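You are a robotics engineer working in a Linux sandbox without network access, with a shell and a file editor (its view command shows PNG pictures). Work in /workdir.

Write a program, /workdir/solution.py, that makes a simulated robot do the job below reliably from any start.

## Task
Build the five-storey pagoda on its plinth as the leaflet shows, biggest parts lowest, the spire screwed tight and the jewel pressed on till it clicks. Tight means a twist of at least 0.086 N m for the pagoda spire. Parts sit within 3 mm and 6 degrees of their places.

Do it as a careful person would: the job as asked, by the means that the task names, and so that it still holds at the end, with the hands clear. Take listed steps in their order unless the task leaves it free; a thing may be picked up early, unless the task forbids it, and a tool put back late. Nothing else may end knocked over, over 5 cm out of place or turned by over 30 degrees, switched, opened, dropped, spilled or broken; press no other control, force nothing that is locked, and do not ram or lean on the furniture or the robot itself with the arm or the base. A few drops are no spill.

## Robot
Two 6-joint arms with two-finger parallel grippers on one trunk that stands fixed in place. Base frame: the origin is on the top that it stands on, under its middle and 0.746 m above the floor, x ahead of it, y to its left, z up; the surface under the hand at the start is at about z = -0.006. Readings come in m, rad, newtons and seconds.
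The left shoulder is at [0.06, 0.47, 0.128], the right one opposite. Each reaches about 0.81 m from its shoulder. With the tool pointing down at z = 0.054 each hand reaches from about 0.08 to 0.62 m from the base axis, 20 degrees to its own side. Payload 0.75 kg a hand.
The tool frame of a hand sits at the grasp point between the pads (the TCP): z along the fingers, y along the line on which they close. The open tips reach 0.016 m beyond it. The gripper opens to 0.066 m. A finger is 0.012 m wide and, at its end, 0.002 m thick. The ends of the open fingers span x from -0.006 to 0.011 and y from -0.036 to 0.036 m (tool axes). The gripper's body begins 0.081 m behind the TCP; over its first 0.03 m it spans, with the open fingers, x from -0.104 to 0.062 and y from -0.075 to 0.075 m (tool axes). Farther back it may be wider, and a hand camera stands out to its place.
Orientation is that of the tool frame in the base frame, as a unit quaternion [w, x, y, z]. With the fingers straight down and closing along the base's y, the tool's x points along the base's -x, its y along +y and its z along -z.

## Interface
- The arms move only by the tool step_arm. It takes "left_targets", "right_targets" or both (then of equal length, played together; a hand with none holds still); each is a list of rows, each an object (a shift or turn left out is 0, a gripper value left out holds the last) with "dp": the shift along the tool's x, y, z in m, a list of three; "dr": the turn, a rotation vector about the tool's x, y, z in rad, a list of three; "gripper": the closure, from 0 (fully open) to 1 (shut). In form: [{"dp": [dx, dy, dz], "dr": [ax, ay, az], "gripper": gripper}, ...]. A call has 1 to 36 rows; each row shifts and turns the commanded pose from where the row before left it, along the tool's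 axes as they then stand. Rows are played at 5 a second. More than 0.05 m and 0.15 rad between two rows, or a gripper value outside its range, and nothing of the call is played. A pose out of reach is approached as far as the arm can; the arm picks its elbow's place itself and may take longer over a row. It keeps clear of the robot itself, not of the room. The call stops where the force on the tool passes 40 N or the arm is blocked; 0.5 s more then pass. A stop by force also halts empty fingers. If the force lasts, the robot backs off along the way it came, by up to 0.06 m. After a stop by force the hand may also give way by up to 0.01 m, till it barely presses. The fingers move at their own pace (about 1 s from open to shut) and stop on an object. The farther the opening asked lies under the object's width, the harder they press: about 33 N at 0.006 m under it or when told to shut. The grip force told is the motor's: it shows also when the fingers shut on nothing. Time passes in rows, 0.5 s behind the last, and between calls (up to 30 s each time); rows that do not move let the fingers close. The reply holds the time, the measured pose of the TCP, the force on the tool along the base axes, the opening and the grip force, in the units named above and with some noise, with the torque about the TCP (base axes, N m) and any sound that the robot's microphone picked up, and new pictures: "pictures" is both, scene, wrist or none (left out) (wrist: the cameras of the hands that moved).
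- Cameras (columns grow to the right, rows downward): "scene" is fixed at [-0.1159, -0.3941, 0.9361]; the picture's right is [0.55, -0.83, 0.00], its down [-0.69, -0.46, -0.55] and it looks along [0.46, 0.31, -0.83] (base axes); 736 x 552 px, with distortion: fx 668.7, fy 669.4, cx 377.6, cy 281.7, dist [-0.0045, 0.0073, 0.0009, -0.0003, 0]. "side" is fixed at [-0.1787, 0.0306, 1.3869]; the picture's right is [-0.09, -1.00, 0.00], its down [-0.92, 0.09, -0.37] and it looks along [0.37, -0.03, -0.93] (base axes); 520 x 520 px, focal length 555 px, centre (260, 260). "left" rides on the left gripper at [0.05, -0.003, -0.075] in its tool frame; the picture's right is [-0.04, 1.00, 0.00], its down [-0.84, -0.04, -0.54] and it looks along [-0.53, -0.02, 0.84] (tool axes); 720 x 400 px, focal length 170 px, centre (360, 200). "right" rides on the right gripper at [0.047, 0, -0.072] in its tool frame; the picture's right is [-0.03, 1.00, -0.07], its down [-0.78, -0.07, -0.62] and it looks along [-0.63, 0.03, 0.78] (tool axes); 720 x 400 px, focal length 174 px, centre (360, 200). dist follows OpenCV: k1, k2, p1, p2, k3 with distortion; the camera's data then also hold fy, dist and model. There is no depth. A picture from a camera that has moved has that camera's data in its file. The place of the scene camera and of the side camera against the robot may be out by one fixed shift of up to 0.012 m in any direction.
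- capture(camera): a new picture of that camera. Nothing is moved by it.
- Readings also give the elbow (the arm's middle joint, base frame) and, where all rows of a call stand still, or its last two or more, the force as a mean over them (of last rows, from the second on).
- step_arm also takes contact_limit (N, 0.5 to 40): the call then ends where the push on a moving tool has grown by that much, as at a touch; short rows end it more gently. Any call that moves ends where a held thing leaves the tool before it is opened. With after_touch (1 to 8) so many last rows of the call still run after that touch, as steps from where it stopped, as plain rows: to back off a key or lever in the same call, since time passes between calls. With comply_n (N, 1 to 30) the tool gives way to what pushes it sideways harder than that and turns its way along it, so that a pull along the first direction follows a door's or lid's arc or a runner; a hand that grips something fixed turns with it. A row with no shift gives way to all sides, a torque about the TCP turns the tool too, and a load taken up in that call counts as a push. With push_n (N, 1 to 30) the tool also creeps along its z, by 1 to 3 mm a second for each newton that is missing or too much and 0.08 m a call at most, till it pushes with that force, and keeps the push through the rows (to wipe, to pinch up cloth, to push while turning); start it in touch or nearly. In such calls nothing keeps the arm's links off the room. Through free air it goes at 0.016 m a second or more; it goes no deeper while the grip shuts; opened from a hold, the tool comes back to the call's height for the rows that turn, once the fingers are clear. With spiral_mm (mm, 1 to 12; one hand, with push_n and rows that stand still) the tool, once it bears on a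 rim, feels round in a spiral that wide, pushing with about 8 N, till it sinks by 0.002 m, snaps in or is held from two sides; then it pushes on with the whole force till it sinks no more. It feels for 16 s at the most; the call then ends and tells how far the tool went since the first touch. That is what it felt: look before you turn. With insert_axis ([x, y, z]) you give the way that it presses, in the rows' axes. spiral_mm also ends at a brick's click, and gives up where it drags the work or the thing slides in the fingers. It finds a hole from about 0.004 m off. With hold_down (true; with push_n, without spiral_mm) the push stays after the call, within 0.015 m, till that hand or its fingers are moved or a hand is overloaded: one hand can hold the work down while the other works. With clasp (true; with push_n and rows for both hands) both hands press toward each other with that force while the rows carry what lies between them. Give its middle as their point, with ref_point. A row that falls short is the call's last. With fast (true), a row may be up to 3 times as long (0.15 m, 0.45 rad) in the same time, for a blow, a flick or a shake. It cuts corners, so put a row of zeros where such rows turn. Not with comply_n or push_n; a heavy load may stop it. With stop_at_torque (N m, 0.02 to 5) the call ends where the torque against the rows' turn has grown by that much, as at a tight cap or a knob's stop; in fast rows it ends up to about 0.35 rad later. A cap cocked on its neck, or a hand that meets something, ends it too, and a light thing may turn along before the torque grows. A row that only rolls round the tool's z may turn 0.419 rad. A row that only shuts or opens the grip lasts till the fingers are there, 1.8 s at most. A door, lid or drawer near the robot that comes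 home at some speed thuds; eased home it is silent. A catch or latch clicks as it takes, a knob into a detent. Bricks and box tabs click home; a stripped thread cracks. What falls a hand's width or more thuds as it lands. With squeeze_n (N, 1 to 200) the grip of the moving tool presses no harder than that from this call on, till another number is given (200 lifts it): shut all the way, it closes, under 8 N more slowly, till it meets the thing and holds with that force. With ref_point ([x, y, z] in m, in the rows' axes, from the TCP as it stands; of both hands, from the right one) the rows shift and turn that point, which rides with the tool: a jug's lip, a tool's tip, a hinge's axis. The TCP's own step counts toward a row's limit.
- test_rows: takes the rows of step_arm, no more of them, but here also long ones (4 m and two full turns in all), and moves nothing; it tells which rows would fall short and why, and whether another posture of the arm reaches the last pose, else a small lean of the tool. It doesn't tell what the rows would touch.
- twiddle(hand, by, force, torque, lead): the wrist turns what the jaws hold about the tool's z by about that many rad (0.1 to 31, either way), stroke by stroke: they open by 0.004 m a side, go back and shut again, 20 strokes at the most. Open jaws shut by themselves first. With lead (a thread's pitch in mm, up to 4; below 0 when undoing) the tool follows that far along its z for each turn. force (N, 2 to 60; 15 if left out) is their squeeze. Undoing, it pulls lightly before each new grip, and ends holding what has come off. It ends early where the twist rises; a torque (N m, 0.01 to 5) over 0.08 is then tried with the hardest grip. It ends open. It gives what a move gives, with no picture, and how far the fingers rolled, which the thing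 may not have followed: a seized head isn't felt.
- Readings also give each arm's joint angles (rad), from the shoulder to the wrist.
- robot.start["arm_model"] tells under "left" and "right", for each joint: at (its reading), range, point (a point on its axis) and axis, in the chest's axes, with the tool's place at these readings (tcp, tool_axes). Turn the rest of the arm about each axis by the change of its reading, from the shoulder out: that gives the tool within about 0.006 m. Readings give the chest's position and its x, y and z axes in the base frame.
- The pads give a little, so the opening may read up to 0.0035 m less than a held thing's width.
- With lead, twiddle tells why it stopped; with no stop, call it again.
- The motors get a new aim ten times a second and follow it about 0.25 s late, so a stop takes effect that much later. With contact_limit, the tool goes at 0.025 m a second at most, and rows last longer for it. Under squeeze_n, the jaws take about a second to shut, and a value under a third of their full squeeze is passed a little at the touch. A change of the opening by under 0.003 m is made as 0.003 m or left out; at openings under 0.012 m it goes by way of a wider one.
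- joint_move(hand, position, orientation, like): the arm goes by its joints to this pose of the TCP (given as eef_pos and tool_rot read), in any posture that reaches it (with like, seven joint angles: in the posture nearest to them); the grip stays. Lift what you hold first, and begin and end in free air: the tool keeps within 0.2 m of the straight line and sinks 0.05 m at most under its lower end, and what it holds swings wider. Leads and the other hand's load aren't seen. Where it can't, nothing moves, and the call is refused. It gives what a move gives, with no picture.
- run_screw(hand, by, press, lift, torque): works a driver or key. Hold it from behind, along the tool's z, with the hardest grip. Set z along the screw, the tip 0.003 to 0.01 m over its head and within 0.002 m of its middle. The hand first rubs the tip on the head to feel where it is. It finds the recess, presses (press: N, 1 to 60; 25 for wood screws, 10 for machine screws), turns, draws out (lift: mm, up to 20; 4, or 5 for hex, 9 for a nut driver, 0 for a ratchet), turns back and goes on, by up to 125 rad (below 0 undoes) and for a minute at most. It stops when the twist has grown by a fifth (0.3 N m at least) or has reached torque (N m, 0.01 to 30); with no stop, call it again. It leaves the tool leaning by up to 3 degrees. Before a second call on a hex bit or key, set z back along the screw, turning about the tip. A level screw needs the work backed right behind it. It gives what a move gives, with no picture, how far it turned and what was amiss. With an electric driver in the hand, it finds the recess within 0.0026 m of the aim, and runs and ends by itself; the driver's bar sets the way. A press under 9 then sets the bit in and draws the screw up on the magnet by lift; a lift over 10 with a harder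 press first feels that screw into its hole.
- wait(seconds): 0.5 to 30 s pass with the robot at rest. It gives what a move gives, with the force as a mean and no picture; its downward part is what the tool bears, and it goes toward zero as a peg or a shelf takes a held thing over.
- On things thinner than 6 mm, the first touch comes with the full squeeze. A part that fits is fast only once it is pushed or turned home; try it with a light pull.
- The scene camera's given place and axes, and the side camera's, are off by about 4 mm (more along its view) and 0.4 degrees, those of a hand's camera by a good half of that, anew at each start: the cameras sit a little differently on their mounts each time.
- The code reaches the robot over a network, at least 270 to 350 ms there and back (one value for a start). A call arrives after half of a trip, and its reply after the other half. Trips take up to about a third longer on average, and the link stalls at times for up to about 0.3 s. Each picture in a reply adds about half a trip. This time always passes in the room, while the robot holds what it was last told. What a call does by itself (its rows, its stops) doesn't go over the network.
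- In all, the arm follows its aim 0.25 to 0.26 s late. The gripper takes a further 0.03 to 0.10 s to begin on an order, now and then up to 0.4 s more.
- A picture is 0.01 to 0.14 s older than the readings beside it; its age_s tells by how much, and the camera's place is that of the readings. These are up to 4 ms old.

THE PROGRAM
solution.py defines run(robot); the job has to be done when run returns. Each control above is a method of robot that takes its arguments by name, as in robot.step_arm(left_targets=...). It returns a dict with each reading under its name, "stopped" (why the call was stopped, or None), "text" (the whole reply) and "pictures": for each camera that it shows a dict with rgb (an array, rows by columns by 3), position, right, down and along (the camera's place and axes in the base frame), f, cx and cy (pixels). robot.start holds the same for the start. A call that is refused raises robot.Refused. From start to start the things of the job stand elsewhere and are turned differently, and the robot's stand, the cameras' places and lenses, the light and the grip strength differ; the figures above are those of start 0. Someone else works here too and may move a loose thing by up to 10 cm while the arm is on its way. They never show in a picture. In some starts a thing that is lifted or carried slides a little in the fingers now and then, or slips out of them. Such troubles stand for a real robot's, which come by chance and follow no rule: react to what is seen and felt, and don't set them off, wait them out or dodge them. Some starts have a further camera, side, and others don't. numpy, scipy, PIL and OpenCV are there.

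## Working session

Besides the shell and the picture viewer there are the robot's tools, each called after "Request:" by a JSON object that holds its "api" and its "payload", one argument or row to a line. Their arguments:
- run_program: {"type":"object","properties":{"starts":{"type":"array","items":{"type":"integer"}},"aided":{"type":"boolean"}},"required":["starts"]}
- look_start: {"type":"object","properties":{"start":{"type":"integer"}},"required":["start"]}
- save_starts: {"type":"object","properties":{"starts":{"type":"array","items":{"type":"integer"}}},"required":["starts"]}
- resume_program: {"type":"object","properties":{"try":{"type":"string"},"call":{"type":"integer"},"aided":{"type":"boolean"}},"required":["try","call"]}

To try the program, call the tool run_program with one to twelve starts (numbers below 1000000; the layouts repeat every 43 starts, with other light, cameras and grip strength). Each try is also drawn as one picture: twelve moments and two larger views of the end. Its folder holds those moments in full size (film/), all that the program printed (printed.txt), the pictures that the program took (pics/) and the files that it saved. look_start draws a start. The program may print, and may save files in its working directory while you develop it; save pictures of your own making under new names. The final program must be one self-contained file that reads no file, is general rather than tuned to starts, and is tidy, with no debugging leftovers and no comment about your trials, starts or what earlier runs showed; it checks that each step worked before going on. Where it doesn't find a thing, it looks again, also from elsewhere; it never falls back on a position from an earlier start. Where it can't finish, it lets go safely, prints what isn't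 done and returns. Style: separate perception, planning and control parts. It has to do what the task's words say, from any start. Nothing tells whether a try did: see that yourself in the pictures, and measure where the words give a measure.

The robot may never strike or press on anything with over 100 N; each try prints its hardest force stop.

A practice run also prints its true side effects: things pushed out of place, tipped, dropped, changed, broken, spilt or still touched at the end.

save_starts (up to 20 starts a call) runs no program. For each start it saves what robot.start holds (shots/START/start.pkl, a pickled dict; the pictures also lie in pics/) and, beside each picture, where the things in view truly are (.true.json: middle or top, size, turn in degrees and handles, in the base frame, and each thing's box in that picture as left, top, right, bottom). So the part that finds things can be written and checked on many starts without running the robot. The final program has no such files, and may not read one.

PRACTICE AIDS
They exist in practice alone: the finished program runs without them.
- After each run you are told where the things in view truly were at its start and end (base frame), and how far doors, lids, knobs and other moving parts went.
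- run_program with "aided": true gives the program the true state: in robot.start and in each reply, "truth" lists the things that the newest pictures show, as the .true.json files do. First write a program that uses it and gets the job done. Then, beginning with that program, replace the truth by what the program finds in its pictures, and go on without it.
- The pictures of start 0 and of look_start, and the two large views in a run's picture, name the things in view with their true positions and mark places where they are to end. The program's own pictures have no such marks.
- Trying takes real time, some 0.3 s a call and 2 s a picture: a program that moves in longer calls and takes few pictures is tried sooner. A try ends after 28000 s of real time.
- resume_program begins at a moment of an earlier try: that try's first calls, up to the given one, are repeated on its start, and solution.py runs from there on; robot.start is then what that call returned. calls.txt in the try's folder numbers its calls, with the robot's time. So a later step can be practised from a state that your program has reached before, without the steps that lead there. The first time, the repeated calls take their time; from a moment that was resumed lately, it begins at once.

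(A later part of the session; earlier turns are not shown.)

```bash
cd /workdir; awk '$1>=366 && $1<=462' runs/057_start417/say.txt | grep -v "settle\|permits\|search | not" | cut -c1-170; echo; awk '$1>=375 && $1<=500' runs/056_start417/say.txt | grep -v "settle\|permits\|search | not" | cut -c1-170 | head -50
```

```text
366 look r ro3:8/2 st4:9/3 | ro4[-2.3  0.3  0.5] 1/0 UNSEEN st4[-1.8 -0.1  1.4] 0/0
370 look r ro3:10/2 st4:9/2 | ro4[-2.5  0.7  1.3] 0/0 UNSEEN
377 lower [  0.4   0.4 -25.5   2.6   4.5   3. ] b -0.9
382 lower [ 0.4  0.6  0.4  2.1  6.1 11.3] b -1.8
385 look r ro3:8/2 | ro4[-2.1  0.3  1.7] 0/0 UNSEEN
385 PRINT Trying to put the smallest roof on: the smallest roof wasn't seen to sit on the tower.
385 STEP free the hands t 875.6
387 STEP put the smallest roof on 1 t 879.8
389 look r  | st4[-1.5  0.7  1.3] 0/0 UNSEEN
389 STEP put the spire on 0 t 883.7
391 look r  |  UNSEEN
391 search sp[0.9 3.  2. ] 93/95 | not
393 look r sp:7/2 | sp[0.9 3.6 0.6] 94/95
393 search sp[0.9 3.6 0.6] 94/95 | not
393 pick (np.float64(2.6), 'right', -75, 29, False)
396 look r sp:7/5 | sp[1.5 3.7 0.2] 94/95
399 look r sp:9/19 | sp[1.5 4.1 0.6] 95/95
402 lower [-0.4  0.1 -2.6 -0.8  7.8 -5.6] b 6.5
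405 look r sp:8/12 | sp[1.3 5.3 2. ] 95/95
405 held [ 1.8 -0.   1.3  6.1 -2.8 10.7] gap -0.1
407 look r sp:7/10 | sp[-3.9  9.   6.3] 0/0 ro4[-1.6  0.9  1.8] 0/0 UNSEEN
407 PRINT Trying to put the spire on: the tower is not where it was.
407 STEP free the hands t 927.1
416 lower [-1.6 -1.3  2.2  5.6 -0.   3.3] b 7.4
418 STEP put the spire on 1 t 955.6
421 look r ro4:9/1 ro3:10/1 | ro4[-1.9  1.   1.6] 0/0
423 look r ro4:9/1 ro3:10/0 ro2:9/1 | ro4[-2.   0.8  1.5] 0/0
425 look r ro4:7/9 |  UNSEEN
425 search sp[2.7 1.1 2.5] 94/94 | not
427 look r sp:9/3 | sp[ 2.3  2.9 -0.3] 94/94
427 search sp[ 2.3  2.9 -0.3] 94/94 | not
427 pick (np.float64(3.2), 'right', -90, 29, False)
430 look r sp:8/5 | sp[1.8 2.6 0. ] 94/94
432 look r sp:8/6 | sp[1.4 2.5 0.8] 95/94
436 lower [-0.8 -0.5 -0.   4.  -7.9 -1.6] b -1.5
439 look r sp:8/7 | sp[0.1 2.6 1.4] 95/94
439 held [  1.5  -0.   -1.    2.1 -19.8   7.9] gap -0.1
442 look r ro4:9/109 sp:9/4 | sp[1.8 4.  0.7] 1/1 ro4[-0.4  3.1  2. ] 0/0
445 look r ro4:9/1 sp:8/2 | sp[2.3 3.9 0.5] 0/1
454 lower [-0.6  0.6 -5.5  2.4  1.8 -2.1] b -0.9
455 lower [-1.  -0.6 -1.   5.9  2.8 -3. ] b 0.4
458 look r ro4:9/0 ro2:10/0 ro1:8/0 ro0:10/1 pl:10/0 sp:9/3 | sp[1.9 4.  0.3] 2/0
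458 STEP screw the spire tight 0 t 1043.7
458 strokes ('left', array([  30.  ,   12.39,  -52.61, -117.61]))

375 look r ro3:9/1 st4:6/0 | st4[-1.2 -0.5  1.6] 0/0
375 STEP put the smallest roof on 0 t 836.4
375 pick (np.float64(3.4), 'right', 45, 44, False)
378 look r ro4:9/4 ro3:7/17 st4:9/0 | ro4[0.1 1.3 2.8] 0/0
378 search ro4[0.1 1.3 2.8] 0/0 | not
382 look r ro4:8/3 pl:6/29 ro2:7/15 ro3:9/0 st4:8/0 | ro4[0.2 1.2 2.8] 0/0
382 search ro4[0.2 1.2 2.8] 0/0 | not
391 look r ro4:7/7 ro0:7/2 pl:8/4 ro3:8/1 st4:9/0 | ro4[-0.4  1.5  1.5] 0/0
391 held [ 1.7 -0.1  0.   5.2  6.3 -1.8] gap -1.2
394 look r ro3:9/5 st4:9/2 | ro4[-1.3 -0.1  1. ] 1/0 UNSEEN st4[-1.4  0.3  1.5] 0/0
397 look r ro3:10/2 st4:8/0 | ro4[-1.5  0.4  1.3] 0/0 UNSEEN
401 lower [ -0.2   0.4 -26.2   4.9  -3.5  -1.5] b -1.9
407 lower [ 0.2  0.5  0.1 -3.2  2.5  1.6] b -0.6
410 look r ro3:10/3 | ro4[-1.7  0.7  2.1] 0/0 UNSEEN
410 PRINT Trying to put the smallest roof on: the smallest roof wasn't seen to sit on the tower.
410 STEP free the hands t 902.0
412 STEP put the smallest roof on 1 t 906.1
414 look r  | st4[-1.3  1.1  1.4] 0/0 UNSEEN
414 STEP put the spire on 0 t 910.1
416 look r  |  UNSEEN
416 search sp[0.1 2.6 2.1] 93/95 | not
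418 look r sp:7/1 | sp[0.3 3.3 0.9] 93/95
418 search sp[0.3 3.3 0.9] 93/95 | not
418 pick (np.float64(2.6), 'right', -75, 29, False)
421 look r sp:7/2 | sp[0.7 3.3 0.9] 94/95
423 look r sp:7/6 | sp[0.9 3.5 1.5] 94/95
428 lower [ 0.1  0.6 -1.9 -4.2  1.4  1.8] b 5.7
431 look r sp:9/14 | sp[0.9 5.  2.7] 95/95
431 held [  2.2  -0.    0.4   5.4 -18.3   5.9] gap -0.1
434 look r sp:7/4 pl:8/6 | sp[-2.8  5.7  4.9] 1/1 ro4[-1.6  1.4  1.9] 0/0 UNSEEN
437 look r  | sp[-3.4  6.9  5.7] 0/1 UNSEEN
442 lower [ -0.2  -0.2 -16.4  -7.5   3.3   4.7] b 2.2
442 PRINT Trying to put the spire on: the spire didn't go on.
442 STEP free the hands t 975.9
449 lower [-0.3 -0.1  1.1 -0.9 -2.9  0.5] b 5.0
451 STEP put the spire on 1 t 1000.0
454 look r ro4:9/0 ro3:10/0 ro2:10/2 | ro4[-2.   0.5  1.8] 0/0
456 look r ro4:9/1 ro3:10/0 ro2:9/0 | ro4[-2.3  0.6  1.7] 0/0
458 look r  |  UNSEEN
458 search sp[1.6 1.  3.1] 95/94 | not
460 look r sp:8/4 | sp[1.2 2.7 0.2] 94/94
460 search sp[1.2 2.7 0.2] 94/94 | not
460 pick (np.float64(2.9), 'right', -90, 29, False)
463 look r sp:6/1 | sp[0.9 2.5 0.3] 94/94
465 look r sp:8/9 | sp[0.3 2.3 1.4] 95/94
469 lower [-0.8 -0.1  0.1  0.4 -5.2 -3. ] b 1.3
472 look r sp:9/20 | sp[-0.2  2.5  2.3] 94/94
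472 held [ 1.3  0.  -1.5 -0.6  0.1 30.6] gap -0.1
475 look r ro4:9/116 sp:9/5 | sp[0.4 3.4 7.7] 0/0 ro4[3.8 4.  2.5] 0/0
478 look r ro4:8/14 sp:9/2 | sp[0.3 3.8 6.8] 0/0
```

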